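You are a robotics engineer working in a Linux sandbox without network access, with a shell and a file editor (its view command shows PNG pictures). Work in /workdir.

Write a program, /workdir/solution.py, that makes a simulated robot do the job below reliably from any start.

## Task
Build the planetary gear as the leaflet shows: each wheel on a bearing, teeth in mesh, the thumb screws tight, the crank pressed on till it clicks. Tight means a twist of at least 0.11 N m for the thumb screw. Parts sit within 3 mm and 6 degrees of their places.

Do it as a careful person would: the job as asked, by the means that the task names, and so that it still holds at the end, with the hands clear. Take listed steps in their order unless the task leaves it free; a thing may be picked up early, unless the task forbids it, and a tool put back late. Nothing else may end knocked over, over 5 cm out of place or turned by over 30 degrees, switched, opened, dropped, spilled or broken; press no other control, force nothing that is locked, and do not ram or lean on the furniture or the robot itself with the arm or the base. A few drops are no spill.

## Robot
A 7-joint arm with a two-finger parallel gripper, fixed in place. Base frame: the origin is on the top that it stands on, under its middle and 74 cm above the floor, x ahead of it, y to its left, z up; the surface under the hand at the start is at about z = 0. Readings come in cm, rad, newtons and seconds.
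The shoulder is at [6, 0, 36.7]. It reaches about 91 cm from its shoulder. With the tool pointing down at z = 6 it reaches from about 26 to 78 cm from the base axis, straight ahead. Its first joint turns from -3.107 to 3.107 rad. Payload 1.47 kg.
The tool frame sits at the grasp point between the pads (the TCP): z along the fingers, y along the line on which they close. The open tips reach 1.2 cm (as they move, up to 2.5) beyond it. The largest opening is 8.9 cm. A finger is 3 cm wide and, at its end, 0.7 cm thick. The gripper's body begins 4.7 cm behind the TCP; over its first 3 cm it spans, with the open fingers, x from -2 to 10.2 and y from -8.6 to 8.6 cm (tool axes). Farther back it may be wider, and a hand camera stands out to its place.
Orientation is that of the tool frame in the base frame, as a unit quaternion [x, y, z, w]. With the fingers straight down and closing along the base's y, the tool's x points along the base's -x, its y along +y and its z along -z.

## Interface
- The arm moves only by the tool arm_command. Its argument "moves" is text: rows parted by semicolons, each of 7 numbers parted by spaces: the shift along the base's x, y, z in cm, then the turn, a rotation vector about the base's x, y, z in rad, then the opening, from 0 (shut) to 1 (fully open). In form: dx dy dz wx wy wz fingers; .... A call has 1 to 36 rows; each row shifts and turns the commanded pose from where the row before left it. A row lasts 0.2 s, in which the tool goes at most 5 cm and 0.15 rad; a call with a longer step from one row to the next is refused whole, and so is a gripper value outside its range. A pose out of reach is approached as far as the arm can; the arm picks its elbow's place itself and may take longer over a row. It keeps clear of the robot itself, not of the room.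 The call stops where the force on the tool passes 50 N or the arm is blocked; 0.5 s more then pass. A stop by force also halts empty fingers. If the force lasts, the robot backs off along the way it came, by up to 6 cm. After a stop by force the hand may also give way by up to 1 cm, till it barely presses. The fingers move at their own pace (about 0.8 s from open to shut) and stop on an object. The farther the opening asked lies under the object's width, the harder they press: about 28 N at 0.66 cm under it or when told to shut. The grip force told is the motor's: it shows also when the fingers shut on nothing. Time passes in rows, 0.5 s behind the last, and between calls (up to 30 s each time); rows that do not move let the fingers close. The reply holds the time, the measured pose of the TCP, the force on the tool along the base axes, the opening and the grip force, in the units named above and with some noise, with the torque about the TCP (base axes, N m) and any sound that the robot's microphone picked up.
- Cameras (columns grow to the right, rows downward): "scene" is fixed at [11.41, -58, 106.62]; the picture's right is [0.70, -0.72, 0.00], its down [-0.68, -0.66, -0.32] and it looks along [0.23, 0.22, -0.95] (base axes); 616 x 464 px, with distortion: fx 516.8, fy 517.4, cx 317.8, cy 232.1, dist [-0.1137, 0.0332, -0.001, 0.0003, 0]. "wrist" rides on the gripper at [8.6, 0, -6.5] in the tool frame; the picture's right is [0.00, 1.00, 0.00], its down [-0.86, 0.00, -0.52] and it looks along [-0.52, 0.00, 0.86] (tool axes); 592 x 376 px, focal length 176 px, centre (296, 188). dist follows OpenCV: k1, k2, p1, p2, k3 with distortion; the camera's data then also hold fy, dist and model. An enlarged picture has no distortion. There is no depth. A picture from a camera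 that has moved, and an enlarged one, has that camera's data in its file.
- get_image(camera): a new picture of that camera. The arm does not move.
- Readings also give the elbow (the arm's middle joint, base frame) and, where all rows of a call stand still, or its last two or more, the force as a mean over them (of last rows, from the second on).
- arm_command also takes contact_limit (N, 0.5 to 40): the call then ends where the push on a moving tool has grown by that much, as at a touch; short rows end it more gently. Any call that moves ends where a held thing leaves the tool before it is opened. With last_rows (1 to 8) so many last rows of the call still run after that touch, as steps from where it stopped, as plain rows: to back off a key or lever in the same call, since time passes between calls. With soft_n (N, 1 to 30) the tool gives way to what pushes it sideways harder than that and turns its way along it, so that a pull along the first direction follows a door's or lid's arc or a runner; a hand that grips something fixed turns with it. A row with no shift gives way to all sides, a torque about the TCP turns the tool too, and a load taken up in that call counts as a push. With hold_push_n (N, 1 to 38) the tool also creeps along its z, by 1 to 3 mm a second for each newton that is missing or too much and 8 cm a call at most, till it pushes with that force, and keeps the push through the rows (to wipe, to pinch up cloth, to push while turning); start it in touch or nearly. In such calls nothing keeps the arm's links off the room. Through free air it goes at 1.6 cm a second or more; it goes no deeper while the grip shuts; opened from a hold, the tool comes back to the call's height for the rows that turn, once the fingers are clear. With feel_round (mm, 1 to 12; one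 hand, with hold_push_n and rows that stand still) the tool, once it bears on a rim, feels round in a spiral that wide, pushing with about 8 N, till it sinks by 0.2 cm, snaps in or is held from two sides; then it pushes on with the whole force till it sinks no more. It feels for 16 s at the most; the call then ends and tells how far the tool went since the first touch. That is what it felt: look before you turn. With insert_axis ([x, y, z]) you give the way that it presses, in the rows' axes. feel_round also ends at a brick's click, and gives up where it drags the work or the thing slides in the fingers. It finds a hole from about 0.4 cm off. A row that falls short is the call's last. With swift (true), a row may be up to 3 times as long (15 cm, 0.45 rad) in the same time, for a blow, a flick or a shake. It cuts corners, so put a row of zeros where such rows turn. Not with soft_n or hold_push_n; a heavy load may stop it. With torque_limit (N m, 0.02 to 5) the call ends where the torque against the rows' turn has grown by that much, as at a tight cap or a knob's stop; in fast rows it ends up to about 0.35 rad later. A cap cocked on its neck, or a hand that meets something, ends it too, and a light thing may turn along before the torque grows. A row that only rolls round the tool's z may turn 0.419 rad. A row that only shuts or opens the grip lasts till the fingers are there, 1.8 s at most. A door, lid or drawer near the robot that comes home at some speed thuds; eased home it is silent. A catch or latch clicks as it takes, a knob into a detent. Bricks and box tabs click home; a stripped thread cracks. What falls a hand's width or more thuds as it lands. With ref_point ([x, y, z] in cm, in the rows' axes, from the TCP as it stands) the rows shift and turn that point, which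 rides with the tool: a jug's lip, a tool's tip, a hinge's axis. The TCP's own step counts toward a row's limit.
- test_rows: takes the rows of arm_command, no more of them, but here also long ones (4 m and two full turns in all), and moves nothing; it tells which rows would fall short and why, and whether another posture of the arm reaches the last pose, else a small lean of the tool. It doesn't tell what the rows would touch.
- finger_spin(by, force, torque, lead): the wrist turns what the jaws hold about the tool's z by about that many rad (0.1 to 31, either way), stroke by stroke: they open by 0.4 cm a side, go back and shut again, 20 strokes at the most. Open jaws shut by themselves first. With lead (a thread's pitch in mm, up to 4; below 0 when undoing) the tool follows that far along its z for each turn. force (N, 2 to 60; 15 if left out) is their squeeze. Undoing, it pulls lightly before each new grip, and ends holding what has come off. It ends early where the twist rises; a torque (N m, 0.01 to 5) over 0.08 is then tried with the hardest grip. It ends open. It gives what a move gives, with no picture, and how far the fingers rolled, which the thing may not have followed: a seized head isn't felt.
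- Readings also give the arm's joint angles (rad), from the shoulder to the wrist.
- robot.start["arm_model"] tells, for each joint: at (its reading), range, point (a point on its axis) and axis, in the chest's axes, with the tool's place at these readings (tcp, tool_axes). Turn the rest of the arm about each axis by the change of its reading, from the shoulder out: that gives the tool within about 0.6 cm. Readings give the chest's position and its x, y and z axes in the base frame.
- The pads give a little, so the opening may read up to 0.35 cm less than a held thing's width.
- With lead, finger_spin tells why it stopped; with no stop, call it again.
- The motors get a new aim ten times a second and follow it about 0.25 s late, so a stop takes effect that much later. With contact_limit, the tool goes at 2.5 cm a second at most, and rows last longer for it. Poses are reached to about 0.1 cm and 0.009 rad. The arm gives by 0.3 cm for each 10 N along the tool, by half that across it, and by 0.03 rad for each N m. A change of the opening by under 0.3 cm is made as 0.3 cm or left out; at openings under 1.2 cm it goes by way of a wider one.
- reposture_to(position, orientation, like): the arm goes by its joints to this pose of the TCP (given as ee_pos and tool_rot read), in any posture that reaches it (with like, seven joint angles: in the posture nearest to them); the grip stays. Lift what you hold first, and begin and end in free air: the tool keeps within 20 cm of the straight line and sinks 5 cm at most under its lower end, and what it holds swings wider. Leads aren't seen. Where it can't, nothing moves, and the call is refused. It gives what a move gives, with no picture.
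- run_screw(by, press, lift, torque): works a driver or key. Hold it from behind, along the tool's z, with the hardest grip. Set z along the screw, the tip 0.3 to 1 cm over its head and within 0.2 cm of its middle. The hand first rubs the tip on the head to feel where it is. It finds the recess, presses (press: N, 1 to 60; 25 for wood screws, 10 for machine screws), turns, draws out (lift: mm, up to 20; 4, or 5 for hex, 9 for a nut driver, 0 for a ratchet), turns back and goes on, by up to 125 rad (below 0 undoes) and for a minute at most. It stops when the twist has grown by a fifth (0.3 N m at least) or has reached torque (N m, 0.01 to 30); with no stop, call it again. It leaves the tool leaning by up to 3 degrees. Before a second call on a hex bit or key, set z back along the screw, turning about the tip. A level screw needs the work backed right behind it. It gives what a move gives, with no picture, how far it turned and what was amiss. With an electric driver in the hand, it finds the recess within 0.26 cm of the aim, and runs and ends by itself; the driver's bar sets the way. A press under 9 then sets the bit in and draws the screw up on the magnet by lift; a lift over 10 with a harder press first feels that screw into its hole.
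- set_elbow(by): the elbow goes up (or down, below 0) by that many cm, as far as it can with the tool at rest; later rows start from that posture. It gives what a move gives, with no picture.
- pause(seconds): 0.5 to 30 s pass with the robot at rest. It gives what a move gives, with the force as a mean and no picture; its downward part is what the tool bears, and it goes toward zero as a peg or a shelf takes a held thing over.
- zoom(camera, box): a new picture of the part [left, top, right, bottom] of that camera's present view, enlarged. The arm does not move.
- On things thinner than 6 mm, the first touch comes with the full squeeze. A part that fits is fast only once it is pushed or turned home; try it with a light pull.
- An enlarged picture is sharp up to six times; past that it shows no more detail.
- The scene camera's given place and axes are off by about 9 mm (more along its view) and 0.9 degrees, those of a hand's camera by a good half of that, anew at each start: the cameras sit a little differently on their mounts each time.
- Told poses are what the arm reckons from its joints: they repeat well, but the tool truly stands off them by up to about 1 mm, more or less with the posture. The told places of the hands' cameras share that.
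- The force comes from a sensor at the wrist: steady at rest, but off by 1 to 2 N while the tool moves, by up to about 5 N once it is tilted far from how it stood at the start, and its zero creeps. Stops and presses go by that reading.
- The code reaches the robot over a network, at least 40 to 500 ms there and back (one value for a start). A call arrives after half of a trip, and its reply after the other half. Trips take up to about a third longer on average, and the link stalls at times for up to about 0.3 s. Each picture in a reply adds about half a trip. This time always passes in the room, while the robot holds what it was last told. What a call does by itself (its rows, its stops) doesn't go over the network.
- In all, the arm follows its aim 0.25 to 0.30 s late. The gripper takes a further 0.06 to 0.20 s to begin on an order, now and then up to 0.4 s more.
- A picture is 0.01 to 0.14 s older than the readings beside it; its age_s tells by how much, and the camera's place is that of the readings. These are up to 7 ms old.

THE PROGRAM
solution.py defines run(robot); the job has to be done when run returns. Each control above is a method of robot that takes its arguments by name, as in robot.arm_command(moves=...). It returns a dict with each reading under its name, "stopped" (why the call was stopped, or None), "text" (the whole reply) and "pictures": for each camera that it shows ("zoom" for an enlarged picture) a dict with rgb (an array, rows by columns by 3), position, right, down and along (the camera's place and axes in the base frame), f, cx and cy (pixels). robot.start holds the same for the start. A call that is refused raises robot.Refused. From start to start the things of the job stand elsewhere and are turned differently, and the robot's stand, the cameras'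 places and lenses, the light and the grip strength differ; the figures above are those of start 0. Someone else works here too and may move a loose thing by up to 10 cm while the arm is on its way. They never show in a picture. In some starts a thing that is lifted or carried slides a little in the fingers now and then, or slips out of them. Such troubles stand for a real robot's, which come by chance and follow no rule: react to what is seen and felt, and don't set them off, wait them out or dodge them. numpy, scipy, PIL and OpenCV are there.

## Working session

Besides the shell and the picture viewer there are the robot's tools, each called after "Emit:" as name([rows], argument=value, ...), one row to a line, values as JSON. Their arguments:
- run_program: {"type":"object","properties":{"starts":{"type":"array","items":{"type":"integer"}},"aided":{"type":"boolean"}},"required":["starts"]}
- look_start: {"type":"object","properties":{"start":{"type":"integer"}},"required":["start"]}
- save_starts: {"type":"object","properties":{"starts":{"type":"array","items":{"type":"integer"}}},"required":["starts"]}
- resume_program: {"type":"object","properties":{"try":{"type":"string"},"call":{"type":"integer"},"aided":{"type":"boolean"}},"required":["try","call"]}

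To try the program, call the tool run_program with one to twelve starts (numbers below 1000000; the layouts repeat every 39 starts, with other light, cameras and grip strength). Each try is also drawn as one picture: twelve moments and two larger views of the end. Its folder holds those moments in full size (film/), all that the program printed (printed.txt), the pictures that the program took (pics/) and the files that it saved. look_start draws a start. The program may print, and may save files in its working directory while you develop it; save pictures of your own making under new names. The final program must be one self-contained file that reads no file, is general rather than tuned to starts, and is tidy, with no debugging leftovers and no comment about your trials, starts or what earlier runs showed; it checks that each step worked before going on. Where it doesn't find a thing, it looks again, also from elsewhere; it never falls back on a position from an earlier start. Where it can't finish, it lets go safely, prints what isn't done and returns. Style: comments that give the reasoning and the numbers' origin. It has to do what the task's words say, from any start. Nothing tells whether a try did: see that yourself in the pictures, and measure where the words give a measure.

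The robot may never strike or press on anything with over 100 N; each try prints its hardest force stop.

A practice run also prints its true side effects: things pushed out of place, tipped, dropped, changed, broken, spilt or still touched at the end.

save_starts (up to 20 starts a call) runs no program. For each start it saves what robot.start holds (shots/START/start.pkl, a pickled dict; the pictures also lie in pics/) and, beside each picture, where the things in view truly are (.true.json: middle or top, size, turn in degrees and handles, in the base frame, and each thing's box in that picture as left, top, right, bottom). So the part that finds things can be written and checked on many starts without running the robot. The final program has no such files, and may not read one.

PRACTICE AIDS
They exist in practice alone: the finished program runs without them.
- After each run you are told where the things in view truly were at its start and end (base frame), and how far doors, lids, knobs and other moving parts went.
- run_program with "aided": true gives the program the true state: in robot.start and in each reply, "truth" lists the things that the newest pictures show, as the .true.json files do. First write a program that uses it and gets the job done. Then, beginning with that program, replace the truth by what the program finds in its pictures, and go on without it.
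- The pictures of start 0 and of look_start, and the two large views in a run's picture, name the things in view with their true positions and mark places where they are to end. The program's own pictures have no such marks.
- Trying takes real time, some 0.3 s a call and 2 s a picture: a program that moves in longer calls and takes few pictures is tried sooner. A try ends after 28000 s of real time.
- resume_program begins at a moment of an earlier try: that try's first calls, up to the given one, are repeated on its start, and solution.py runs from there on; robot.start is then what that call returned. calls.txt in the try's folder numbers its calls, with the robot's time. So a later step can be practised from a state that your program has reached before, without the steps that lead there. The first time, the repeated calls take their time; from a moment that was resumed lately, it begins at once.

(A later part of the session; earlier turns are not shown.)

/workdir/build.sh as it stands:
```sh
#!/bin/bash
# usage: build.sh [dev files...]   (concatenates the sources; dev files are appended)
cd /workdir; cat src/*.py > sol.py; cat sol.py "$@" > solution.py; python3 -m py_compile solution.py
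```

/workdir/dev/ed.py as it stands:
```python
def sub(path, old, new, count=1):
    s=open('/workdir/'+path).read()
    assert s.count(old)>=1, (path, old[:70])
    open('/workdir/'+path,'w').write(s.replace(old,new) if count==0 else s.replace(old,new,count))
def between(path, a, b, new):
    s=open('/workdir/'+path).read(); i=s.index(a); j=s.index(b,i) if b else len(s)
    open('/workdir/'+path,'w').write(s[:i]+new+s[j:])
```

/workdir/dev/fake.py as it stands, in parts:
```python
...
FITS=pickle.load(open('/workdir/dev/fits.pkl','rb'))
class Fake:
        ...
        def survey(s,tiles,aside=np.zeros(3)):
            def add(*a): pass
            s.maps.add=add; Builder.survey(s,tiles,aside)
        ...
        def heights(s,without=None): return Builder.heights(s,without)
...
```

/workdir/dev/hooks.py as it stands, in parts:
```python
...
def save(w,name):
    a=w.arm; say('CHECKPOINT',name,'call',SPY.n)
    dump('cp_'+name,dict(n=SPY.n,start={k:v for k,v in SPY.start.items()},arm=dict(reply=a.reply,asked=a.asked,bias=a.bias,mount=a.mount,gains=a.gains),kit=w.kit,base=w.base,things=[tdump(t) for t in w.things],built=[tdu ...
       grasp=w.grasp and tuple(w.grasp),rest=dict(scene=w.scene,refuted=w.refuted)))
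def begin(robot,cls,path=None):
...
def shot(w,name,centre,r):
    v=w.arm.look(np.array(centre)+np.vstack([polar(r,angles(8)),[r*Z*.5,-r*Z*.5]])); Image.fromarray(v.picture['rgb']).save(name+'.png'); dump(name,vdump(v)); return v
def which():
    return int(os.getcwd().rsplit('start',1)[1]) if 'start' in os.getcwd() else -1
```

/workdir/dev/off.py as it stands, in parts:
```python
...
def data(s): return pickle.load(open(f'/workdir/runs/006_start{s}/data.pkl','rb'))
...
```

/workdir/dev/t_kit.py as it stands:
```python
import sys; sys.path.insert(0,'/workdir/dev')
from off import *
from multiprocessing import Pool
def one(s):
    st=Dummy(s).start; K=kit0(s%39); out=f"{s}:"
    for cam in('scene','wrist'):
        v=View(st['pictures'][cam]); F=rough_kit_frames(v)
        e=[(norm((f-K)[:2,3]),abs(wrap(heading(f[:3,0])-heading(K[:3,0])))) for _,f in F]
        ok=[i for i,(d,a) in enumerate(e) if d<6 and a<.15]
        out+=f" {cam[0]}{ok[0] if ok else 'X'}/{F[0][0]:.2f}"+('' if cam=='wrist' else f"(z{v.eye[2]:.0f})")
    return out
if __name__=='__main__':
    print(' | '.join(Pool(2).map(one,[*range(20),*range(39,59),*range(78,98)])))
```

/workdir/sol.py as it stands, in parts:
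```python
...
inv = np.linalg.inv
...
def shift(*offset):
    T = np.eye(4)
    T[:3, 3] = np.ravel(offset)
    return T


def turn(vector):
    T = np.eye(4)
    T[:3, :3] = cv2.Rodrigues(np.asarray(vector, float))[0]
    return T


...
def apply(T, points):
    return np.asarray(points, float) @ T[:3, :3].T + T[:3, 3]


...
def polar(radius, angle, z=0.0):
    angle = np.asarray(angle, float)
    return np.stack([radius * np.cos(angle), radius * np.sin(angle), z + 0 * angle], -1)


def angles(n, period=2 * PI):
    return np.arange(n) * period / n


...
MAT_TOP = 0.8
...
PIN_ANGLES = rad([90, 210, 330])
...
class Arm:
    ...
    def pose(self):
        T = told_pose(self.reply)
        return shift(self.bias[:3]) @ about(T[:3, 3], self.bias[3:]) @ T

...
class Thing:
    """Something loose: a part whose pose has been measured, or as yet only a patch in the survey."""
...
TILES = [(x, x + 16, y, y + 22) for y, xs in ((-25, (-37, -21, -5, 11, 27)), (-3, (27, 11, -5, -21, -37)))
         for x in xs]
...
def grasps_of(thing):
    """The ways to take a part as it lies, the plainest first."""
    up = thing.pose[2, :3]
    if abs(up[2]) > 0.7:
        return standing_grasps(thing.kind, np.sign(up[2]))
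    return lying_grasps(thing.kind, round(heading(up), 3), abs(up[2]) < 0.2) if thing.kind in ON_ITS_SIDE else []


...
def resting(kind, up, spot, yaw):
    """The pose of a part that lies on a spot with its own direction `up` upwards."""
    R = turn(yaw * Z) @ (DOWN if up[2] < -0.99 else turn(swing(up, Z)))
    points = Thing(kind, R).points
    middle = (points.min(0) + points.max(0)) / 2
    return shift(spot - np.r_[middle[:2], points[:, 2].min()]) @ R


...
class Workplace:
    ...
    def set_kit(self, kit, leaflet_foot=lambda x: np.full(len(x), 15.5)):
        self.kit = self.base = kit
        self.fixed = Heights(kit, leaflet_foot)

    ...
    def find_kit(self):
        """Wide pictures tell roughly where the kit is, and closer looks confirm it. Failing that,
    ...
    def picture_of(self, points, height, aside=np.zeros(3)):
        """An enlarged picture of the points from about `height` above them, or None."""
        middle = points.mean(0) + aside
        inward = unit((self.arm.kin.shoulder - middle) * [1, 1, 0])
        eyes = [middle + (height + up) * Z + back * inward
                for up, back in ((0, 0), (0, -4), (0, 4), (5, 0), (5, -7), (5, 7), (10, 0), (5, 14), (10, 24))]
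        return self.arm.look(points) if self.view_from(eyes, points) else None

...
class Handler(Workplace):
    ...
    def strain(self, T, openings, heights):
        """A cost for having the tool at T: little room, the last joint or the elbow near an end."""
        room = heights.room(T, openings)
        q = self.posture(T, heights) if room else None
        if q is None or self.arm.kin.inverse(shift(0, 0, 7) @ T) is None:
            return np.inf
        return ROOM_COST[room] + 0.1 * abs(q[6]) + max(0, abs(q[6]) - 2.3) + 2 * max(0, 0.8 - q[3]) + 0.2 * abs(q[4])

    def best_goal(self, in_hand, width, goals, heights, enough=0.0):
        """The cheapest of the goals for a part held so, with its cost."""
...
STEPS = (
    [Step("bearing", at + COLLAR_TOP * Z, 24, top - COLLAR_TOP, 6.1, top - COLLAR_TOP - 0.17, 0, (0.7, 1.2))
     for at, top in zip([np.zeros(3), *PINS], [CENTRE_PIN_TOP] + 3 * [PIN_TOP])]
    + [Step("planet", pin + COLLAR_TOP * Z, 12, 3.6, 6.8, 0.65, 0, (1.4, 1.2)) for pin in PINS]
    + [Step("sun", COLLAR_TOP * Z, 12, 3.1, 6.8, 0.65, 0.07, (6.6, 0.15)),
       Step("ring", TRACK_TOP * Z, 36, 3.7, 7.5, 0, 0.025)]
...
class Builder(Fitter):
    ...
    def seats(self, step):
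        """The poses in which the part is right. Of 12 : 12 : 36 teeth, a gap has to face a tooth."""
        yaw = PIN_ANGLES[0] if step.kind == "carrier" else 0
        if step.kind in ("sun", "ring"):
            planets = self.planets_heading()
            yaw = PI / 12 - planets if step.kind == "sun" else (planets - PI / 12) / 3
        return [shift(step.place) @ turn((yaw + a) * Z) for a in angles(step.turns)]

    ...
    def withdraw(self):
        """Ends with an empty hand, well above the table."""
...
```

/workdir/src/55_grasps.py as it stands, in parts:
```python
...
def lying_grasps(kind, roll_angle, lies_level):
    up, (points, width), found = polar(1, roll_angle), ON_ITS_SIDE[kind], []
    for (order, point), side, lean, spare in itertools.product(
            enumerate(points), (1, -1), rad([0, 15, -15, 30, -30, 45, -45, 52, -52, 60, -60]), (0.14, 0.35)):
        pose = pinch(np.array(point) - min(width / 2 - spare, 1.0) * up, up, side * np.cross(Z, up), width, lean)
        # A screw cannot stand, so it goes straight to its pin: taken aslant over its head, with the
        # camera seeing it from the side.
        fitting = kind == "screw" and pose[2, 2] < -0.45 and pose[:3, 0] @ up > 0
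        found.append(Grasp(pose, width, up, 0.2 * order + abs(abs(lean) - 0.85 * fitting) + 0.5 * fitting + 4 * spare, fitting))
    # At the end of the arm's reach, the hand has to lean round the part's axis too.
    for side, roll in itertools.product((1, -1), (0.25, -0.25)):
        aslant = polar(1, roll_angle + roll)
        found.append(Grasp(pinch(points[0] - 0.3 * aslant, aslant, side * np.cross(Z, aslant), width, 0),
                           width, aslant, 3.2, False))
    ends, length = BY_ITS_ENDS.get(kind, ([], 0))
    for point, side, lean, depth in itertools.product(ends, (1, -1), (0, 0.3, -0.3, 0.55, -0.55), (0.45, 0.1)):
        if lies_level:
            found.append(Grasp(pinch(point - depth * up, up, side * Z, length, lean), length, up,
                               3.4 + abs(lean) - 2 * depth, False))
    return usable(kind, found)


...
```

```bash
cd /workdir && cat src/46_survey.py src/47_measure.py
```

```text
# ---------------------------------------------------------------- finding the loose parts

class Thing:
    """Something loose: a part whose pose has been measured, or as yet only a patch in the survey."""

    def __init__(self, kind, pose, solid=None, merit=1.0):
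        self.kind, self.pose, self.merit = kind, pose, merit
        self.measured = solid is None
        self.solid = SOLIDS[kind] if solid is None else solid

    @property
    def points(self):
        return apply(self.pose, np.vstack(self.solid))

    def distance(self, point):
        """How far a point lies outside the thing as seen from above; negative within it."""
        hull = cv2.convexHull(self.points[:, :2].astype(np.float32))
        return -cv2.pointPolygonTest(hull, (float(point[0]), float(point[1])), True)

    @property
    def middle(self):
        points = self.points
        return (points.min(0) + points.max(0)) / 2


# One enlarged picture of a tile resolves 0.7 mm, a third of the pitch of a screw's knurl.
TILES = [(x, x + 16, y, y + 22) for y, xs in ((-25, (-37, -21, -5, 11, 27)), (-3, (27, 11, -5, -21, -37)))
         for x in xs]
# The table beyond those, where a dropped part may roll to.
OUTER_TILES = [(x, x + 16, y, y + 22) for x in (-53, 43) for y in (-25, -3)]
# Area of a part seen from above in cm2, and the greatest height that it may reach.
PATCHES = {"planet": (9.5, 3.2), "spacer": (1.8, 3.1), "sun": (13, 7.6), "ring": (42, 3.2),
           "carrier": (22, 2.2), "crank": (10, 3.6)}


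def disc(radius):
    return cv2.getStructuringElement(cv2.MORPH_ELLIPSE, (2 * int(radius) + 1,) * 2)


def saturation(rgb):
    return 1 - (rgb.min(-1) + 10) / (rgb.max(-1) + 10)


class Survey:
    """Maps of the table, in the kit frame, of the parts' colours and of fine grey detail."""

    BOX, CELL, LEVEL = (-53, 59, -25, 19), 1 / 16, 1.6

    def __init__(self, kit):
        self.kit = kit
        self.grid = plane_grid(self.BOX, self.LEVEL, self.CELL)
        self.maps = {name: np.zeros(self.grid.shape[:2], np.float32)
                     for name in (*PATCHES, "stripes", "seal")}

    def furniture(self, view):
        """Where the picture shows the mat's own fittings and edges, or the robot's stand."""
        pieces = edges_of(MAT, 0, MAT_TOP) + [block(LABEL, MAT_TOP, MAT_TOP), block(RACK, MAT_TOP, 1.15),
                                              block((-50, 55, -35, TABLE_EDGE), 0, 0)]
        pieces += [cylinder(RACK_BOSS, MAT_TOP, RACK_TOP, at) for at in RACK_SOCKETS]
        pieces += [cylinder(0.3, MAT_TOP, 2.0, at) for at in SPACER_PEGS]
        mask = silhouette(view, self.kit, pieces)
        stand = box_points(*STAND, 3)
        stand = stand[(stand - view.eye) @ view.camera[:3, 2] > 3]
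        return mask | silhouette(view, np.eye(4), [stand]) if len(stand) > 2 else mask

    def add(self, tile, view, base, built):
        """Enters a tile, leaving out the base plate's edges and pins and the parts built on it."""
        box = np.array(tile) + [-2, 2, -2, 2]
        flat = functools.partial(view.from_above, frame=self.kit, box=box, z=self.LEVEL, cell=self.CELL)
        gear = silhouette(view, base, edges_of(PLATE, MAT_TOP, PLATE_TOP) + SOLIDS["base"][1:])
        parts = np.zeros_like(gear)
        for part in built:
            parts |= silhouette(view, base @ part.pose, part.solid)
        loose, free = (cv2.dilate(flat(mask)[0], disc(0.3 / self.CELL)) == 0
                       for mask in (parts, parts | gear | self.furniture(view) | (saturation(view.rgb) > 0.3)))
        light, known = flat(view.light)
        layers = {kind: flat(colourfulness(view.rgb, kind))[0] for kind in PATCHES}
        layers["stripes"] = knurl(light, 1 / self.CELL, (known & free).astype(np.float32))
        layers["seal"] = seal(light, 1 / self.CELL)
        margin = int(2 / self.CELL)
        column, row = ((np.array(tile[::2]) - self.BOX[::2]) / self.CELL).astype(int)
        for name, layer in layers.items():
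            layer = (layer * (known & loose))[margin:-margin, margin:-margin]
            self.maps[name][row:row + layer.shape[0], column:column + layer.shape[1]] = layer

    def patch(self, kind, outline, height, merit):
        middle = outline.mean(0) * [1, 1, 0]
        if middle[0] > MAT[1] + 4.5 or middle[1] > MAT[3] + 3:
            # The sheets behind the mat and the row of spares beside it have like colours.
            merit, height = 0.2 * min(merit, 1), min(height, 3.0)
        elif kind == "crank":   # its black knob may stick out to either side
            outline = (outline[:, None] + polar(2.8, angles(8))).reshape(-1, 3)
        return Thing(kind, self.kit @ shift(middle), [prism(outline - middle, 0, height)], merit)

    def things(self):
        found = []
        for kind, (area, height) in PATCHES.items():
            mask = cv2.morphologyEx((self.maps[kind] > 0.33).astype(np.uint8), cv2.MORPH_CLOSE, disc(2))
            count, labels, stats, _ = cv2.connectedComponentsWithStats(mask)
            for label in range(1, count):
                share = stats[label, cv2.CC_STAT_AREA] * self.CELL ** 2 / area
                if (share > 0.3 or share * area > 3) and (kind != "spacer" or share < 2.7):
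                    points = self.grid[labels == label].astype(np.float32)
                    hull = points[cv2.convexHull(points[:, :2].copy(), returnPoints=False).ravel()]
                    found.append(self.patch(kind, hull, height, min(share, 1 / share)))
        taken = np.zeros(self.grid.shape[:2], bool)
        for kind, name, least in (("bearing", "seal", 0.57), ("screw", "stripes", 0.021)):
            score = self.maps[name]
            peaks = np.argwhere((score == cv2.dilate(score, np.ones((15, 15)))) & (score > least))
            for row, column in sorted(peaks, key=lambda at: -score[tuple(at)])[:12]:
                if not taken[row, column]:
                    at = self.grid[row, column]
                    taken |= norm(self.grid - at, axis=-1) < 1.8
                    found.append(self.patch(kind, at + polar(1.25, angles(12)), 2.8, score[row, column] / least))
        return found


def knurl(light, scale, free=1.0):
    """How densely light and dark lines lie side by side; a lone edge gives little."""
    lines = cv2.GaussianBlur(light, (0, 0), 0.03 * scale) - cv2.GaussianBlur(light, (0, 0), 0.1 * scale)
    return cv2.GaussianBlur(np.minimum(abs(lines), 0.06) * free, (0, 0), 0.45 * scale)


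def seal(light, scale):
    """Likeness to the face of a bearing: a dark seal between two steel rings."""
    radius = norm(plane_grid((-1.1, 1.11, -1.1, 1.11), 0, 1 / scale), axis=-1)
    dark = (radius > SEAL[0]) & (radius < SEAL[1])
    steel = (radius > 0.4) & (radius < 1.08) & ~dark
    area = (dark | steel).astype(np.float32)
    pattern = (steel / steel.sum() - dark / dark.sum()).astype(np.float32)
    mean, square = (cv2.filter2D(image, -1, area / area.sum()) for image in (light, light ** 2))
    return cv2.filter2D(light, -1, pattern) / (2 * np.sqrt(np.maximum(square - mean ** 2, 0)) + 0.05)


# ---------------------------------------------------------------- measuring a part's pose

LYING = turn(PI / 2 * Y)
# How a part can rest: turns of its frame, and how many headings of each differ.
TILTS = [turn(polar(0.27, a)) for a in angles(6)]
RESTS = {
    "planet": [T @ turn(a * Z) for T in [np.eye(4)] + TILTS for a in angles(3, PI / 6)]
              + [turn(a * Z) @ LYING @ turn(PI / 12 * Z) for a in angles(8, PI)],
    "sun": [T @ turn(a * Z) for T in [np.eye(4)] + TILTS for a in angles(3, PI / 6)]
           + [turn(a * Z) @ turn(1.8 * Y) @ turn(PI / 12 * Z) for a in angles(16)],
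    "ring": [np.eye(4)],
    "carrier": [turn(a * Z) for a in angles(12, 2 * PI / 3)],
    "spacer": [np.eye(4)] + [turn(a * Z) @ LYING for a in angles(12, PI)],
    "screw": [np.eye(4), DOWN] + [turn(a * Z) @ turn(lean * Y) for a in angles(30) for lean in (PI / 2, 1.12)],
    "crank": [turn(a * Z) @ turn(roll * X) for a in angles(30) for roll in (0, PI / 2)],
}


def floors_near(kit, point, margin):
    """The heights of what a thing within `margin` of the point may lie on: table, mat or plate."""
    at = apply(inv(kit), point)
    floors = {0.0: not inside(MAT, at, -margin), MAT_TOP: inside(MAT, at, margin), PLATE_TOP: inside(PLATE, at, margin + 1)}
    return kit[2, 3] + np.array([height for height, there in floors.items() if there])


def blob(view, image, point, reach):
    """The mask of the largest patch of the image within `reach` of a point, or None."""
    scale = view.scale(point)
    mask = cv2.morphologyEx((image > 0.33).astype(np.uint8), cv2.MORPH_CLOSE, disc(0.08 * scale))
    mask = cv2.morphologyEx(mask, cv2.MORPH_OPEN, disc(0.09 * scale))
    _, labels = cv2.connectedComponents(mask)
    near = cv2.circle(np.zeros_like(mask), tuple(int(v) for v in view.project(point)), int(reach * scale), 1, -1)
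    counts = np.bincount(labels[(near & mask) > 0], minlength=1)
    if counts.max() < 0.3 * scale ** 2:
        return None
    mask = (labels == counts.argmax()).astype(np.uint8)
    return cv2.drawContours(mask, cv2.findContours(mask, cv2.RETR_EXTERNAL, cv2.CHAIN_APPROX_SIMPLE)[0], -1, 1, -1)


def centroid(mask):
    moments = cv2.moments(mask, binaryImage=True)
    return np.array([moments["m10"], moments["m01"]]) / max(moments["m00"], 1) + 0.5


def meeting_point(views, pixels, near):
    """Where the rays through the pixels meet; `near` settles what they leave open."""
    across = [np.eye(3) - np.outer(ray, ray) for ray in map(View.ray, views, pixels)]
    return np.linalg.solve(sum(across) + 1e-3 * np.eye(3),
                           sum(A @ view.eye for A, view in zip(across, views)) + 1e-3 * near)


def overlap(views, masks, T, pieces):
    drawn = [silhouette(view, T, pieces, mask.shape[1] / view.size[0]) for view, mask in zip(views, masks)]
    return np.mean([(a & b).sum() / max((a | b).sum(), 1) for a, b in zip(drawn, masks)])


def seal_curves(view, T):
    return joined([rim(view, T, radius, 0.7, sign) for radius, sign in zip(SEAL, (-1, 1))])


def part_cues(kind, view):
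    if kind == "bearing":
        return [(view, view.light, seal_curves, 0.05)]
    if kind == "screw":   # polished steel may be lighter or darker than what is behind it
        return [(view, view.light, lambda v, T: outline(v, T, SHAPES[kind], 0), 0.05)]
    whole = SOLIDS[kind] if kind == "crank" else None
    cues = [(view, colourfulness(view.rgb, kind), lambda v, T: outline(v, T, SHAPES[kind], -1, whole), 0.1)]
    if kind == "crank":
        cues.append((view, view.light, lambda v, T: outline(v, T, KNOB, 1, whole), 0.05))
    return cues


def unhidden(cue, cover):
    """The cue without the points that a mask of nearer things covers."""
    view, image, curves, least_step = cue
    cover = cv2.dilate(cover, disc(5))

    def free_curves(view, T):
        found = curves(view, T)
        if not len(found[0]):
            return found
        free = sample(cover, view.project(apply(T, found[0]))[None])[0] == 0
        return [column[free] for column in found]

    return view, image, free_curves, least_step


def refine(cues, T, pivot, spread, reaches):
    """The pose near T that fits the cues, and the share of edges that agree with it.

    spread is how far T may be off along and about the axes of the frame `pivot`."""
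    def place(x):
        return pivot @ twist(x) @ inv(pivot) @ T

    coarse = max(1, cues[0][0].scale(T[:3, 3]) / 35)   # the models are no truer than 0.4 mm
    x, share = fit_edges(cues, place, np.zeros(6), np.array(spread, float), coarse * np.array(reaches))
    return place(x), share


def squared_up(kind, cues, T, share, floors):
    """A part that fits about as well standing or lying level does so, on what is under it."""
    axis, middle = T[:3, 2], Thing(kind, T).middle
    standing = abs(axis[2]) > 0.7
    off = swing(axis, Z * np.sign(axis[2]) if standing else unit(axis * [1, 1, 0]))
    span = np.ptp(np.vstack(SHAPES[kind]), axis=0).max()
    if norm(off) > 0.4 / span or (kind == "crank" and not standing):
        return T
    flat = about(middle, off) @ T
    above = min(Thing(kind, flat).points[:, 2].min() - floors, key=abs)
    if abs(above) < 0.45:   # the arm's own reckoning may be off by a millimetre
        flat = shift(0, 0, np.clip(above, -0.08, 0.08) - above) @ flat
    flat, flat_share = refine(cues, flat, shift(middle), (0.3, 0.3, 0.003, 1e-4, 1e-4, 0.1), (6, 4, 3, 2))
    return flat if flat_share > share - 0.2 else T


def ring_phase(views, T):
    """The ring's pose with a tooth along x: their ridges are light, the gaps between them dark."""
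    around = angles(720)
    ridges = apply(T, polar(np.array([[5.45], [5.6]]), around[None] + np.zeros((2, 1)), 1.5))
    total = 0
    for view in views:
        pixels = view.project(ridges)
        blue = sample(view.rgb[..., 2] - view.rgb[..., 0], pixels)
        seen = view.holds(pixels)
        total += ((blue - blue[seen].mean()) * seen * np.exp(36j * around)).sum()
    return T @ turn(np.angle(total) / 36 * Z)


def planet_way_up(views, T):
    """A planet's outline is the same from both faces; its underside has the wider hole."""
    def rim_contrast(S):
        total = 0
        for view in views:
            from_above = apply(inv(S), view.eye)[2] > 0.7
            points, normals, _ = rim(view, S, *((PLANET_BORE, 1.4) if from_above else (PLANET_POCKET, 0)), 0)
            total += find_edges(view.light, view.project(apply(S, points)), normals, 3, 0)[1].mean()
        return total

    return max(T, T @ about((0, 0, 0.7), PI * X), key=rim_contrast)


def bearing_poses(views, near):
    pixels = []
    for view in views:
        box, z = (near[0] - 3, near[0] + 3, near[1] - 3, near[1] + 3), 1.6
        score = seal(view.from_above(view.light, np.eye(4), box, z, 0.04)[0], 25)
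        pixels.append(view.project(plane_grid(box, z, 0.04).reshape(-1, 3)[score.argmax()]))
    return [(1.0, shift(meeting_point(views, pixels, near) - 0.7 * Z))]


def rough_poses(kind, views, near):
    """The few poses whose silhouettes cover the part's patches best, each with that share."""
    pieces, zoom = SHAPES[kind], 0.25
    reach = norm(np.ptp(np.vstack(pieces), axis=0)[:2]) / 2.5 + 0.5
    masks = [blob(view, colourfulness(view.rgb, kind), near, reach) for view in views]
    if any(mask is None for mask in masks):
        return []
    target = meeting_point(views, [centroid(mask) for mask in masks], near)
    masks = [cv2.resize(mask, None, fx=zoom, fy=zoom, interpolation=cv2.INTER_AREA) for mask in masks]

    def centred(R):
        T = shift(target - Thing(kind, R, pieces).middle) @ R
        drawn = [centroid(silhouette(view, T, pieces, zoom)) / zoom for view in views]
        T = shift(target - meeting_point(views, drawn, near)) @ T
        return overlap(views, masks, T, pieces), T

    poses = []
    for best in sorted(map(centred, RESTS[kind]), key=first, reverse=True)[:3]:
        for step in (0.1, 0.1, 0.05, 0.025):
            for way in np.vstack([np.eye(3), -np.eye(3)]):
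                best = max(best, centred(turn(step * way) @ best[1]), key=first)
        poses.append(best)
    if kind == "crank":   # its green part looks the same from both faces
        poses = [(covered, min((T, T @ about((0, 0, 0.635), PI * X)), key=lambda S: sum(
            view.light[silhouette(view, S, KNOB) > 0].sum() / max(silhouette(view, S, KNOB).sum(), 1)
            for view in views))) for covered, T in poses]
    return poses


class Knurl:
    """Finds a thumb screw by its lines, as its polished steel may be as grey as the mat: the knurl
    runs along the screw, and the thread makes the shank look busy."""

    HEAD = (0, 0, 2.0)

    def __init__(self, views, near, covers=None):
        self.views, self.fields = views, []
        for i, view in enumerate(views):
            dy, dx = np.gradient(view.light)
            blurred = cv2.GaussianBlur(np.dstack([dx * dx - dy * dy, 2 * dx * dy, dx * dx + dy * dy]),
                                       (0, 0), 0.035 * view.scale(near))
            grain = 3 * np.median(blurred[..., 2]) + 3e-5
            field = blurred / (blurred[..., 2:] + grain * np.array([1, 1, 6])) * (saturation(view.rgb) < 0.4)[..., None]
            self.fields.append((field * (1 if covers is None else 1 - covers[i][..., None])).astype(np.float32))

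    @staticmethod
    def pattern(view, T):
        """Pixels, with weights for the direction of the lines there and for their presence."""
        facing = heading(apply(inv(T), view.eye) - Knurl.HEAD)
        round_it = facing + np.arcsin(np.linspace(-0.93, 0.93, 14))
        side, head, shank = polar(1, facing + PI / 2), np.linspace(1.57, 2.45, 6), np.linspace(0.1, 1.1, 8)
        groups = [(polar(0.95, round_it, z), 1, 0) for z in head]
        groups += [(polar(0.95, round_it, z), -0.8, 0) for z in (1.33, 1.43, 2.59, 2.69)]
        groups += [(np.outer([-r, r], side) + z * Z, -0.8, 0) for r in (1.08, 1.2) for z in head]
        groups += [(np.outer([-0.15, 0, 0.15], side) + z * Z, 0, 1.5) for z in shank]
        groups += [(np.outer([-0.42, 0.42], side) + z * Z, 0, -1.2) for z in shank[:5]]
        groups += [(np.outer([-0.15, 0, 0.15], side) - 0.2 * Z, 0, -1.2)]
        points = apply(T, np.vstack([group[0] for group in groups]))
        lined, busy = np.vstack([np.tile(group[1:], (len(group[0]), 1)) for group in groups]).T
        pixels = view.project(points)
        way = (view.project(points + 0.1 * T[:3, 2]) - pixels) @ [1, 1j]
        doubled = -lined * (way / np.maximum(abs(way), 1e-6)) ** 2
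        return pixels, np.c_[doubled.real, doubled.imag, busy] / 120

    def scores(self, T, offsets=np.zeros((1, 3))):
        total, head = 0, apply(T, self.HEAD)
        for view, field in zip(self.views, self.fields):
            pixels, expected = self.pattern(view, T)
            moves = view.project(head + offsets) - view.project(head)
            total = total + (sample(field, pixels + moves[:, None]) * expected).sum((1, 2))
        return total / len(self.views)

    def refine(self, T, pivot, spread):
        """Like refine for edges; the grade is about 0.85 for a screw in full view."""
        spread = np.array(spread, float)
        free = spread > 1e-3

        def place(x):
            six = np.zeros(6)
            six[free] = x * spread[free]
            return pivot @ twist(six) @ inv(pivot) @ T

        x = np.zeros(free.sum())
        for size in (1.0, 0.4):
            x = minimize(lambda x: 0.004 * x @ x - self.scores(place(x))[0], x, method="Nelder-Mead",
                         options=dict(initial_simplex=x + size * np.vstack([np.eye(len(x)), 0 * x]) - 0.2 * size,
                                      xatol=0.03, fatol=5e-4)).x
        return place(x), self.scores(place(x))[0]

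    def search(self, near, kit):
        offsets = plane_grid((-1.5, 1.51, -1.5, 1.51), 0, 0.15).reshape(-1, 3)
        tries = []
        for rest in RESTS["screw"]:
            for floor in floors_near(kit, near, 2.0):
                T = shift(*(near - apply(rest, self.HEAD))[:2], floor - Thing("screw", rest).points[:, 2].min()) @ rest
                scores = self.scores(T, offsets)
                T = shift(offsets[scores.argmax()]) @ T
                if floor in floors_near(kit, apply(T, self.HEAD), 0.3):
                    tries.append((scores.max(), T))
        fits = [self.refine(T, shift(apply(T, self.HEAD)), (0.15, 0.15, 0.04, 0, 0, 0.15))
                for _, T in sorted(tries, key=first, reverse=True)[:4]]
        T, grade = max(fits, key=second, default=(shift(near), 0.0))
        # It may also lie aslant, across an edge.
        aslant, better = self.refine(T, shift(apply(T, self.HEAD)), (0.1, 0.1, 0.2, 0.15, 0.15, 0.05))
        return (aslant, better) if better > grade + 0.06 else (T, grade)


def measure(kind, views, near, kit):
    """The pose of the part of that kind near a point, and a grade up to 1 for how well it fits."""
    if kind == "screw":
        return Knurl(views, near).search(near, kit)
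    cues = [cue for view in views for cue in part_cues(kind, view)]
    fits = []
    for covered, T in bearing_poses(views, near) if kind == "bearing" else rough_poses(kind, views, near):
        T, share = refine(cues, T, shift(Thing(kind, T).middle), (0.3, 0.3, 0.4, 0.15, 0.15, 0.15), (9, 6, 4, 3, 2, 2))
        fits.append(((covered + share) / 2, share, T))
    if not fits:
        return None, 0.0
    grade, share, T = max(fits, key=first)
    T = squared_up(kind, cues, T, share, floors_near(kit, near, 2.0))
    if kind == "spacer" and T[2, 2] < -0.7:   # its ends are alike
        T = T @ about((0, 0, 1.105), PI * X)
    if kind in ("ring", "planet"):
        T = (ring_phase if kind == "ring" else planet_way_up)(views, T)
    return T, grade
```

```bash
cd /workdir && cat > /tmp/t2.py <<'E'
import sys; sys.path.insert(0,'/workdir/dev')
from fake import *
n=3; D=data(n); kit=D['kit']; R=Fake(n); w=Builder(R); w.set_kit(kit)
w.things=[Thing(k,T) for k,v in FITS.items() for s,T,_ in v if s==n and k=='crank']
w.built+=[Thing(s.kind,shift(s.place)@turn(PIN_ANGLES[0]*Z*(s.kind=='carrier'))) for s in STEPS[:13]]
H=w.heights()
th=Thing('screw',resting('screw',X,apply(kit,(-13,-8,MAT_TOP)),0))
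for a in angles(12):
  th=Thing('screw',resting('screw',X,apply(kit,(-13,-8,MAT_TOP)),a))
  G=[g for g in grasps_of(th) if g.fitting]
  print(round(a,2),' '.join(f"{np.degrees(np.arccos(-g.pose[2,2])):.0f}:{w.strain(th.pose@g.pose,(3.1,1.9),H):.1f}" for g in G))
goals=[w.base@s for s in w.seats(STEPS[13])]
for g in G: print(np.degrees(np.arccos(-g.pose[2,2])),g.cost,w.best_goal(inv(g.pose),g.width,goals,H)[0])
E
python3 /tmp/t2.py
```

```text
0.0 38:inf 45:inf 30:inf 38:inf 45:inf 60:inf 30:inf 38:inf 45:inf 60:inf 30:inf 60:inf 38:inf 45:inf 30:inf 38:inf 45:inf 60:inf 30:inf 38:inf 45:inf 60:inf 30:inf 60:1.5
0.52 38:inf 45:inf 30:inf 38:inf 45:inf 60:1.2 30:inf 38:inf 45:inf 60:1.2 30:inf 60:1.2 38:inf 45:inf 30:inf 38:inf 45:inf 60:1.2 30:inf 38:inf 45:inf 60:1.2 30:inf 60:1.2
1.05 38:1.2 45:1.1 30:1.5 38:1.2 45:1.1 60:1.0 30:1.5 38:1.2 45:1.1 60:1.0 30:1.5 60:1.0 38:1.2 45:1.1 30:1.5 38:1.1 45:1.1 60:1.0 30:1.5 38:1.2 45:1.1 60:1.0 30:1.5 60:1.0
1.57 38:1.0 45:1.0 30:1.3 38:1.0 45:1.0 60:0.9 30:1.3 38:1.0 45:1.0 60:0.9 30:1.3 60:0.9 38:1.0 45:1.0 30:1.3 38:1.0 45:1.0 60:0.9 30:1.3 38:1.0 45:1.0 60:0.9 30:1.3 60:0.9
2.09 38:1.0 45:1.0 30:1.3 38:1.0 45:1.0 60:1.0 30:1.3 38:1.0 45:1.0 60:1.0 30:1.3 60:1.0 38:1.0 45:1.0 30:1.3 38:1.0 45:1.0 60:1.0 30:1.3 38:1.0 45:1.0 60:1.0 30:1.3 60:1.0
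2.62 38:inf 45:inf 30:inf 38:inf 45:inf 60:inf 30:inf 38:inf 45:inf 60:inf 30:inf 60:inf 38:inf 45:inf 30:inf 38:inf 45:inf 60:inf 30:inf 38:inf 45:inf 60:inf 30:inf 60:inf
3.14 38:inf 45:inf 30:inf 38:inf 45:inf 60:1.0 30:inf 38:inf 45:inf 60:1.0 30:inf 60:1.0 38:inf 45:inf 30:inf 38:inf 45:inf 60:1.0 30:inf 38:inf 45:inf 60:1.0 30:inf 60:1.0
3.67 38:inf 45:inf 30:inf 38:inf 45:inf 60:1.2 30:inf 38:inf 45:inf 60:2.1 30:inf 60:0.9 38:inf 45:inf 30:inf 38:inf 45:inf 60:1.2 30:inf 38:inf 45:inf 60:2.1 30:inf 60:0.9
4.19 38:inf 45:inf 30:inf 38:inf 45:inf 60:1.0 30:inf 38:inf 45:inf 60:1.0 30:inf 60:1.0 38:inf 45:inf 30:inf 38:inf 45:inf 60:1.0 30:inf 38:inf 45:inf 60:1.0 30:inf 60:1.0
4.71 38:inf 45:inf 30:inf 38:inf 45:inf 60:1.2 30:inf 38:inf 45:inf 60:1.2 30:inf 60:1.2 38:inf 45:inf 30:inf 38:inf 45:inf 60:1.2 30:inf 38:inf 45:inf 60:1.2 30:inf 60:1.2
5.24 38:inf 45:inf 30:inf 38:inf 45:inf 60:1.4 30:inf 38:inf 45:inf 60:1.4 30:inf 60:1.4 38:inf 45:inf 30:inf 38:inf 45:inf 60:1.4 30:inf 38:inf 45:inf 60:1.4 30:inf 60:1.4
5.76 38:inf 45:inf 30:inf 38:inf 45:inf 60:0.0 30:inf 38:inf 45:inf 60:0.0 30:inf 60:0.0 38:inf 45:inf 30:inf 38:inf 45:inf 60:0.0 30:inf 38:inf 45:inf 60:0.0 30:inf 60:0.0
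38.00000000000001 1.1175712110370515 1.3205802296268359
45.00000000000001 1.1246018366025519 3.123286639080885
30.000000000000004 1.2571975511965978 0.4178453714173259
38.00000000000001 1.3175712110370514 0.3843292902185821
45.00000000000001 1.3246018366025518 1.2870664790311153
60.00000000000001 1.3864012244017012 inf
30.000000000000004 1.4571975511965978 0.1177777212611193
38.00000000000001 1.5175712110370516 inf
45.00000000000001 1.5246018366025518 inf
60.00000000000001 1.5864012244017012 inf
30.000000000000004 1.6571975511965977 1.2464201945167075
60.00000000000001 1.7864012244017013 inf
38.00000000000001 1.9575712110370513 1.247929568235683
45.00000000000001 1.9646018366025517 1.322929354298357
30.000000000000004 2.0971975511965977 0.1173772759520265
38.00000000000001 2.1575712110370513 0.3479652014414491
45.00000000000001 2.164601836602552 1.2499727119372916
60.00000000000001 2.226401224401701 inf
30.000000000000004 2.2971975511965974 0.11731236829171028
38.00000000000001 2.3575712110370515 3.0839780051338006
45.00000000000001 2.3646018366025516 inf
60.00000000000001 2.426401224401701 inf
30.000000000000004 2.4971975511965976 0.3815489538490149
60.00000000000001 2.626401224401701 inf
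```

```bash
cd /workdir && python3 - <<'E'
import sys; sys.path.insert(0,'dev')
from ed import *
sub('src/55_grasps.py','''fitting = kind == "screw" and pose[2, 2] < -0.45 and pose[:3, 0] @ up > 0''','''fitting = kind == "screw" and pose[2, 2] < -0.7 and pose[:3, 0] @ up > 0 and point[2] > 1.9''')
E
./build.sh && (timeout 560 python3 dev/fake.py 3,0,2,4,6 screw > /tmp/a.txt 2>&1 & timeout 560 python3 dev/fake.py 8,10,12,16,17 screw > /tmp/b.txt 2>&1; wait); cat /tmp/a.txt /tmp/b.txt
```

```text
   plan screw direct None
   plan screw lying (np.float64(0.56), 3.1, 0.0)
   tap lean 38 outward -60 [ 0.083  0.613  0.     1.715 -0.269  1.433 -0.319]
   tap lean 38 outward 45 [-0.556  0.253  0.     2.323  0.798  0.965  0.674]
   plan screw direct None
   plan screw lying (np.float64(0.56), 3.1, 0.0)
   tap lean 38 outward 15 [-0.211  0.815  0.     1.357  0.03   1.632  0.041]
3 t 745 calls 130 pics 38 30 (sc,247,11) (sc,215,1) (sc,251,3)
   tap lean 30 outward -45 [-0.488  0.558  0.     1.772 -0.247  1.29  -0.362]
   tap lean 38 outward 75 [-1.053  0.359  0.     2.152  0.637  1.101  0.608]
   plan screw direct None
   plan screw lying (np.float64(0.56), 3.1, 0.0)
   goal 1.2059426871413024
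   tap lean 45 outward 30 [-0.759  1.028  0.     1.031  0.019  1.866  0.024]
0 t 702 calls 111 pics 34 30 (sc,218,1) (sc,212,1) (sc,240,2)
   plan screw direct None
   plan screw lying (2.8, 3.7, 0.3)
   tap lean 38 outward -60 [-0.691  0.662  0.     1.629 -0.261  1.472 -0.32 ]
   plan screw direct None
   plan screw lying (np.float64(1.08), 3.1, 0.5)
   tap lean 38 outward 75 [-1.258  0.451  0.     1.996  0.508  1.222  0.53 ]
   plan screw direct None
   plan screw lying (np.float64(1.28), 3.1, 0.5)
   tap lean 38 outward 15 [-0.981  0.871  0.     1.257  0.041  1.676  0.056]
2 t 776 calls 146 pics 42 31 (sc,241,3) (sc,250,3) (sc,252,3)
   goal 1.285936817205265
   tap lean 45 outward -60 [-0.672  0.781  0.     1.477 -0.285  1.624 -0.313]
   tap lean 38 outward 75 [-1.26   0.453  0.     1.996  0.508  1.22   0.529]
   tap lean 38 outward 15 [-0.983  0.872  0.     1.256  0.041  1.674  0.057]
4 t 673 calls 93 pics 30 31 (sc,221,2) (sc,211,1) (sc,208,1)
   plan screw direct None
   plan screw lying (np.float64(0.56), 3.1, 0.0)
   goal 1.3068251627452399
   tap lean 45 outward -45 [ 0.265  0.686  0.     1.658 -0.362  1.515 -0.367]
   plan screw direct None
   plan screw lying (np.float64(0.56), 3.1, 0.0)
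   goal 1.5745579116848585
   tap lean 38 outward 15 [-0.336  0.035  0.     2.656  1.387  0.6    0.767]
   tap lean 45 outward 15 [-0.14   0.929  0.     1.204  0.087  1.789  0.103]
6 t 749 calls 133 pics 40 35 (sc,249,3) (sc,257,3) (sc,207,1)
   plan screw direct None
   plan screw lying (np.float64(1.28), 3.1, -0.5)
   goal 1.265499637046168
   tap lean 45 outward -60 [ 0.205  0.599  0.     1.791 -0.226  1.514 -0.218]
   plan screw direct None
   plan screw lying (np.float64(0.56), 3.1, 0.0)
   goal 1.3992252004251708
   tap lean 45 outward 60 [-0.541  0.253  0.     2.375  0.738  1.12   0.487]
   goal 1.2135201714401032
   tap lean 45 outward 30 [-0.062  0.756  0.     1.524 -0.045  1.647 -0.049]
8 t 774 calls 140 pics 47 38 (sc,248,12) (sc,245,3) (sc,242,3)
   goal 1.3232192852665314
   tap lean 45 outward -45 [ 0.179  0.658  0.     1.713 -0.42   1.466 -0.413]
   plan screw direct None
   plan screw lying (3.5, 3.7, 0.3)
   tap lean 38 outward 75 [-0.497  0.428  0.     2.035  0.493  1.216  0.505]
   tap lean 30 outward 15 [-0.205  0.673  0.     1.572  0.026  1.418  0.042]
10 t 702 calls 110 pics 36 30 (sc,210,2) (sc,244,3) (sc,216,1)
   goal 1.2903339779969691
   tap lean 45 outward -60 [ 1.686  0.94   0.     1.193 -0.291  1.743 -0.35 ]
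   tap lean 45 outward -15 [1.302 0.13  0.    2.562 2.162 0.447 0.535]
   plan screw direct None
   plan screw lying (np.float64(0.82), 3.1, -0.26)
   goal 1.3047839884083716
   tap lean 45 outward -15 [1.238 1.131 0.    0.861 0.328 1.867 0.428]
12 t 710 calls 110 pics 34 29 (sc,217,2) (sc,212,1) (sc,250,3)
   goal 1.2913673923139806
   tap lean 45 outward -45 [ 0.346  0.734  0.     1.573 -0.307  1.571 -0.321]
   goal 1.4287262760985384
   tap lean 45 outward 60 [-0.377  0.307  0.     2.302  0.843  1.076  0.568]
   tap lean 45 outward 15 [-0.066  0.907  0.     1.246  0.139  1.763  0.166]
16 t 671 calls 91 pics 30 34 (sc,211,2) (sc,217,2) (sc,208,1)
   tap lean 38 outward -60 [-0.69   0.668  0.     1.622 -0.26   1.474 -0.321]
   tap lean 45 outward -15 [-1.103  0.031  0.     2.692  2.15   0.481  0.501]
   goal 1.2135990374166794
   tap lean 38 outward 15 [-0.979  0.883  0.     1.248  0.042  1.673  0.056]
17 t 660 calls 90 pics 30 31 (sc,206,1) (sc,216,2) (sc,206,2)
```

```bash
cd /workdir && cat > dev/a1.py <<'E'
class Dev(Builder):
    def planets_heading(s):
        return Builder.planets_heading(s) if any(p.kind=='planet' for p in s.built) else 0.
    def do(s,step):
        i=[x is step for x in STEPS].index(True); save(s,str(i)); Builder.do(s,step)
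        if i in(3,7,8,12,15,16): shot(s,f'after{i}',apply(s.base,(0,0,5)),7)
        print(i,round(SPY.t),end='; ')
def run(robot):
    w=begin(robot,Dev); n=which(); print('start',n); CAP[0]=CAPS
    try:
        w.find_kit(); w.survey(TILES)
        for i in SUBSETS.get(n,range(17)): w.do(STEPS[i])
        print('DONE')
        if n not in SUBSETS:
            v=w.picture_of(apply(w.base,polar(7.5,angles(12),4.0)),22); Image.fromarray(v.picture['rgb']).save('final.png')
    except Exception as e:
        print('END',repr(e),traceback.format_exc()[-700:] if not isinstance(e,(Trouble,Timeout)) else '')
    CAP[0]=1e9; w.withdraw()
CAPS=2300
SUBSETS={}
E
(timeout 560 python3 dev/fake.py 0,6,12 > /tmp/a.txt 2>&1 & timeout 560 python3 dev/t_kit.py > /tmp/b.txt 2>&1; wait); cat /tmp/a.txt; tail -15 /tmp/b.txt; cat src/45_findkit.py | head -5
```

```text
   goal 1.2087367737758064
   plan bearing direct None
   plan bearing standing (0.6, 3.4, -0.2)
   goal 3.0625028823489875
   plan spacer direct None
   plan spacer standing (1.05, 2.5, 0.34)
   goal 3.0049956134905864
   plan spacer direct None
   plan spacer standing (1.05, 2.5, 0.34)
   goal 3.0043139513412234
   plan screw direct None
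   plan screw lying (np.float64(0.56), 3.1, 0.0)
   goal 1.2545093371310423
   tap lean 45 outward -60 [-0.512  0.856  0.     1.336 -0.178  1.716 -0.206]
   tap lean 30 outward 45 [-0.975  0.137  0.     2.464  0.876  0.705  0.913]
   tap lean 38 outward 30 [-0.757  0.852  0.     1.29   0.017  1.662  0.023]
   plan crank direct None
   plan crank standing None
   plan crank lying (np.float64(0.56), 2.7, 0.0)
   plan crank direct None
   plan crank standing (np.float64(1.28), 2.7, -0.5)
   goal 1.2085896571881023
0 t 1506 calls 558 pics 139 30 (be,52,2) (be,58,1) (be,93,4) (be,59,2) (pl,65,4) (pl,52,1) (pl,50,1) (su,54,4) (ri,34,14) (sp,36,41) (sp,58,53) (sp,59,38) (ca,31,1) (sc,231,4) (sc,208,1) (sc,211,1) (cr,123,5)
   goal 1.2052545295292096
   plan sun direct None
   plan sun standing (0.6, 3.2, 0.2)
sun: a pose is out of reach
   TROUBLE a pose is out of reach
   FAILED sun7 stop
stop
6 t 459 calls 247 pics 64 35 (be,62,1) (be,58,1) (be,52,1) (be,58,1) (pl,52,1) (pl,56,1) (pl,61,1)
   goal 1.213086246820829
   plan sun direct None
   plan sun standing (0.6, 3.2, 0.2)
   goal 3.046748703808999
   goal 3.008457146469661
   plan spacer direct None
   plan spacer standing (1.65, 2.5, 0.52)
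   goal 3.0105625553420126
   goal 1.2903280825149621
   tap lean 45 outward -60 [ 1.686  0.94   0.     1.193 -0.291  1.743 -0.351]
   tap lean 45 outward -15 [1.302 0.13  0.    2.562 2.162 0.447 0.535]
   plan screw direct None
   plan screw lying (np.float64(0.82), 3.1, -0.26)
   tap lean 38 outward 15 [1.389 1.092 0.    0.86  0.05  1.85  0.075]
   plan crank direct None
   plan crank standing None
   plan crank lying (np.float64(0.56), 2.7, 0.0)
   plan crank direct None
   plan crank standing (np.float64(1.28), 2.7, -0.5)
   goal 1.2130812529983017
12 t 1430 calls 533 pics 133 29 (be,49,1) (be,50,1) (be,50,1) (be,52,1) (pl,58,1) (pl,53,1) (pl,48,1) (su,80,2) (ri,35,5) (sp,33,36) (sp,34,26) (sp,58,38) (ca,30,0) (sc,209,2) (sc,209,1) (sc,238,3) (cr,114,5)
0: s0/0.39(z107) w0/0.17 | 1: s0/0.37(z107) w0/0.32 | 2: s0/0.41(z106) w0/0.32 | 3: s0/0.31(z93) w0/0.24 | 4: s0/0.39(z106) w0/0.23 | 5: s0/0.39(z104) w0/0.13 | 6: s0/0.46(z103) w1/0.17 | 7: s0/0.25(z83) w0/0.31 | 8: s0/0.33(z106) w0/0.15 | 9: s0/0.44(z87) w0/0.34 | 10: s0/0.22(z107) w0/0.28 | 11: s0/0.34(z85) w0/0.31 | 12: s0/0.45(z87) w0/0.12 | 13: s0/0.26(z41) w0/0.30 | 14: s0/0.38(z82) w0/0.39 | 15: s0/0.38(z108) wX/0.12 | 16: s0/0.34(z112) w0/0.34 | 17: s0/0.37(z110) w0/0.36 | 18: s0/0.39(z76) w0/0.19 | 19: s0/0.36(z106) w2/0.14 | 39: s0/0.35(z110) w0/0.40 | 40: s0/0.41(z110) w0/0.15 | 41: s0/0.36(z72) w0/0.27 | 42: s0/0.35(z92) w0/0.20 | 43: s0/0.35(z105) w0/0.34 | 44: s0/0.28(z47) w0/0.27 | 45: s0/0.38(z66) w0/0.35 | 46: s0/0.29(z110) w0/0.37 | 47: s0/0.35(z106) w0/0.27 | 48: s0/0.35(z93) w0/0.31 | 49: s0/0.41(z107) wX/0.19 | 50: s0/0.29(z108) w2/0.14 | 51: sX/0.12(z39) w0/0.21 | 52: s0/0.40(z109) w1/0.15 | 53: s0/0.37(z101) w0/0.24 | 54: s0/0.44(z107) w0/0.16 | 55: s0/0.39(z91) wX/0.21 | 56: s0/0.38(z111) w0/0.23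 | 57: s0/0.41(z87) w0/0.18 | 58: s0/0.32(z103) w0/0.32 | 78: s0/0.37(z105) w0/0.40 | 79: s0/0.40(z107) w0/0.13 | 80: s0/0.41(z109) w0/0.33 | 81: s0/0.34(z44) w0/0.34 | 82: s0/0.40(z102) w0/0.17 | 83: s0/0.39(z112) wX/0.13 | 84: s0/0.40(z109) w0/0.28 | 85: s0/0.34(z110) w0/0.24 | 86: s0/0.31(z105) w0/0.32 | 87: s0/0.29(z78) w0/0.18 | 88: s0/0.37(z92) w0/0.28 | 89: s0/0.31(z69) w0/0.18 | 90: s0/0.29(z87) w0/0.22 | 91: s0/0.27(z37) w0/0.24 | 92: s0/0.31(z80) w0/0.31 | 93: s0/0.40(z106) w0/0.40 | 94: s0/0.41(z108) w0/0.16 | 95: s0/0.37(z104) w0/0.13 | 96: s0/0.39(z109) w0/0.15 | 97: s0/0.42(z107) w0/0.32
# ---------------------------------------------------------------- finding the kit

def rough_kit_frames(view):
    """Likely poses of the kit, best first: a dark mat with a lighter plate and a white track."""
    cell, world, window = 0.5, (-110, 110, -110, 110), (-36, 36, -36, 36)
```

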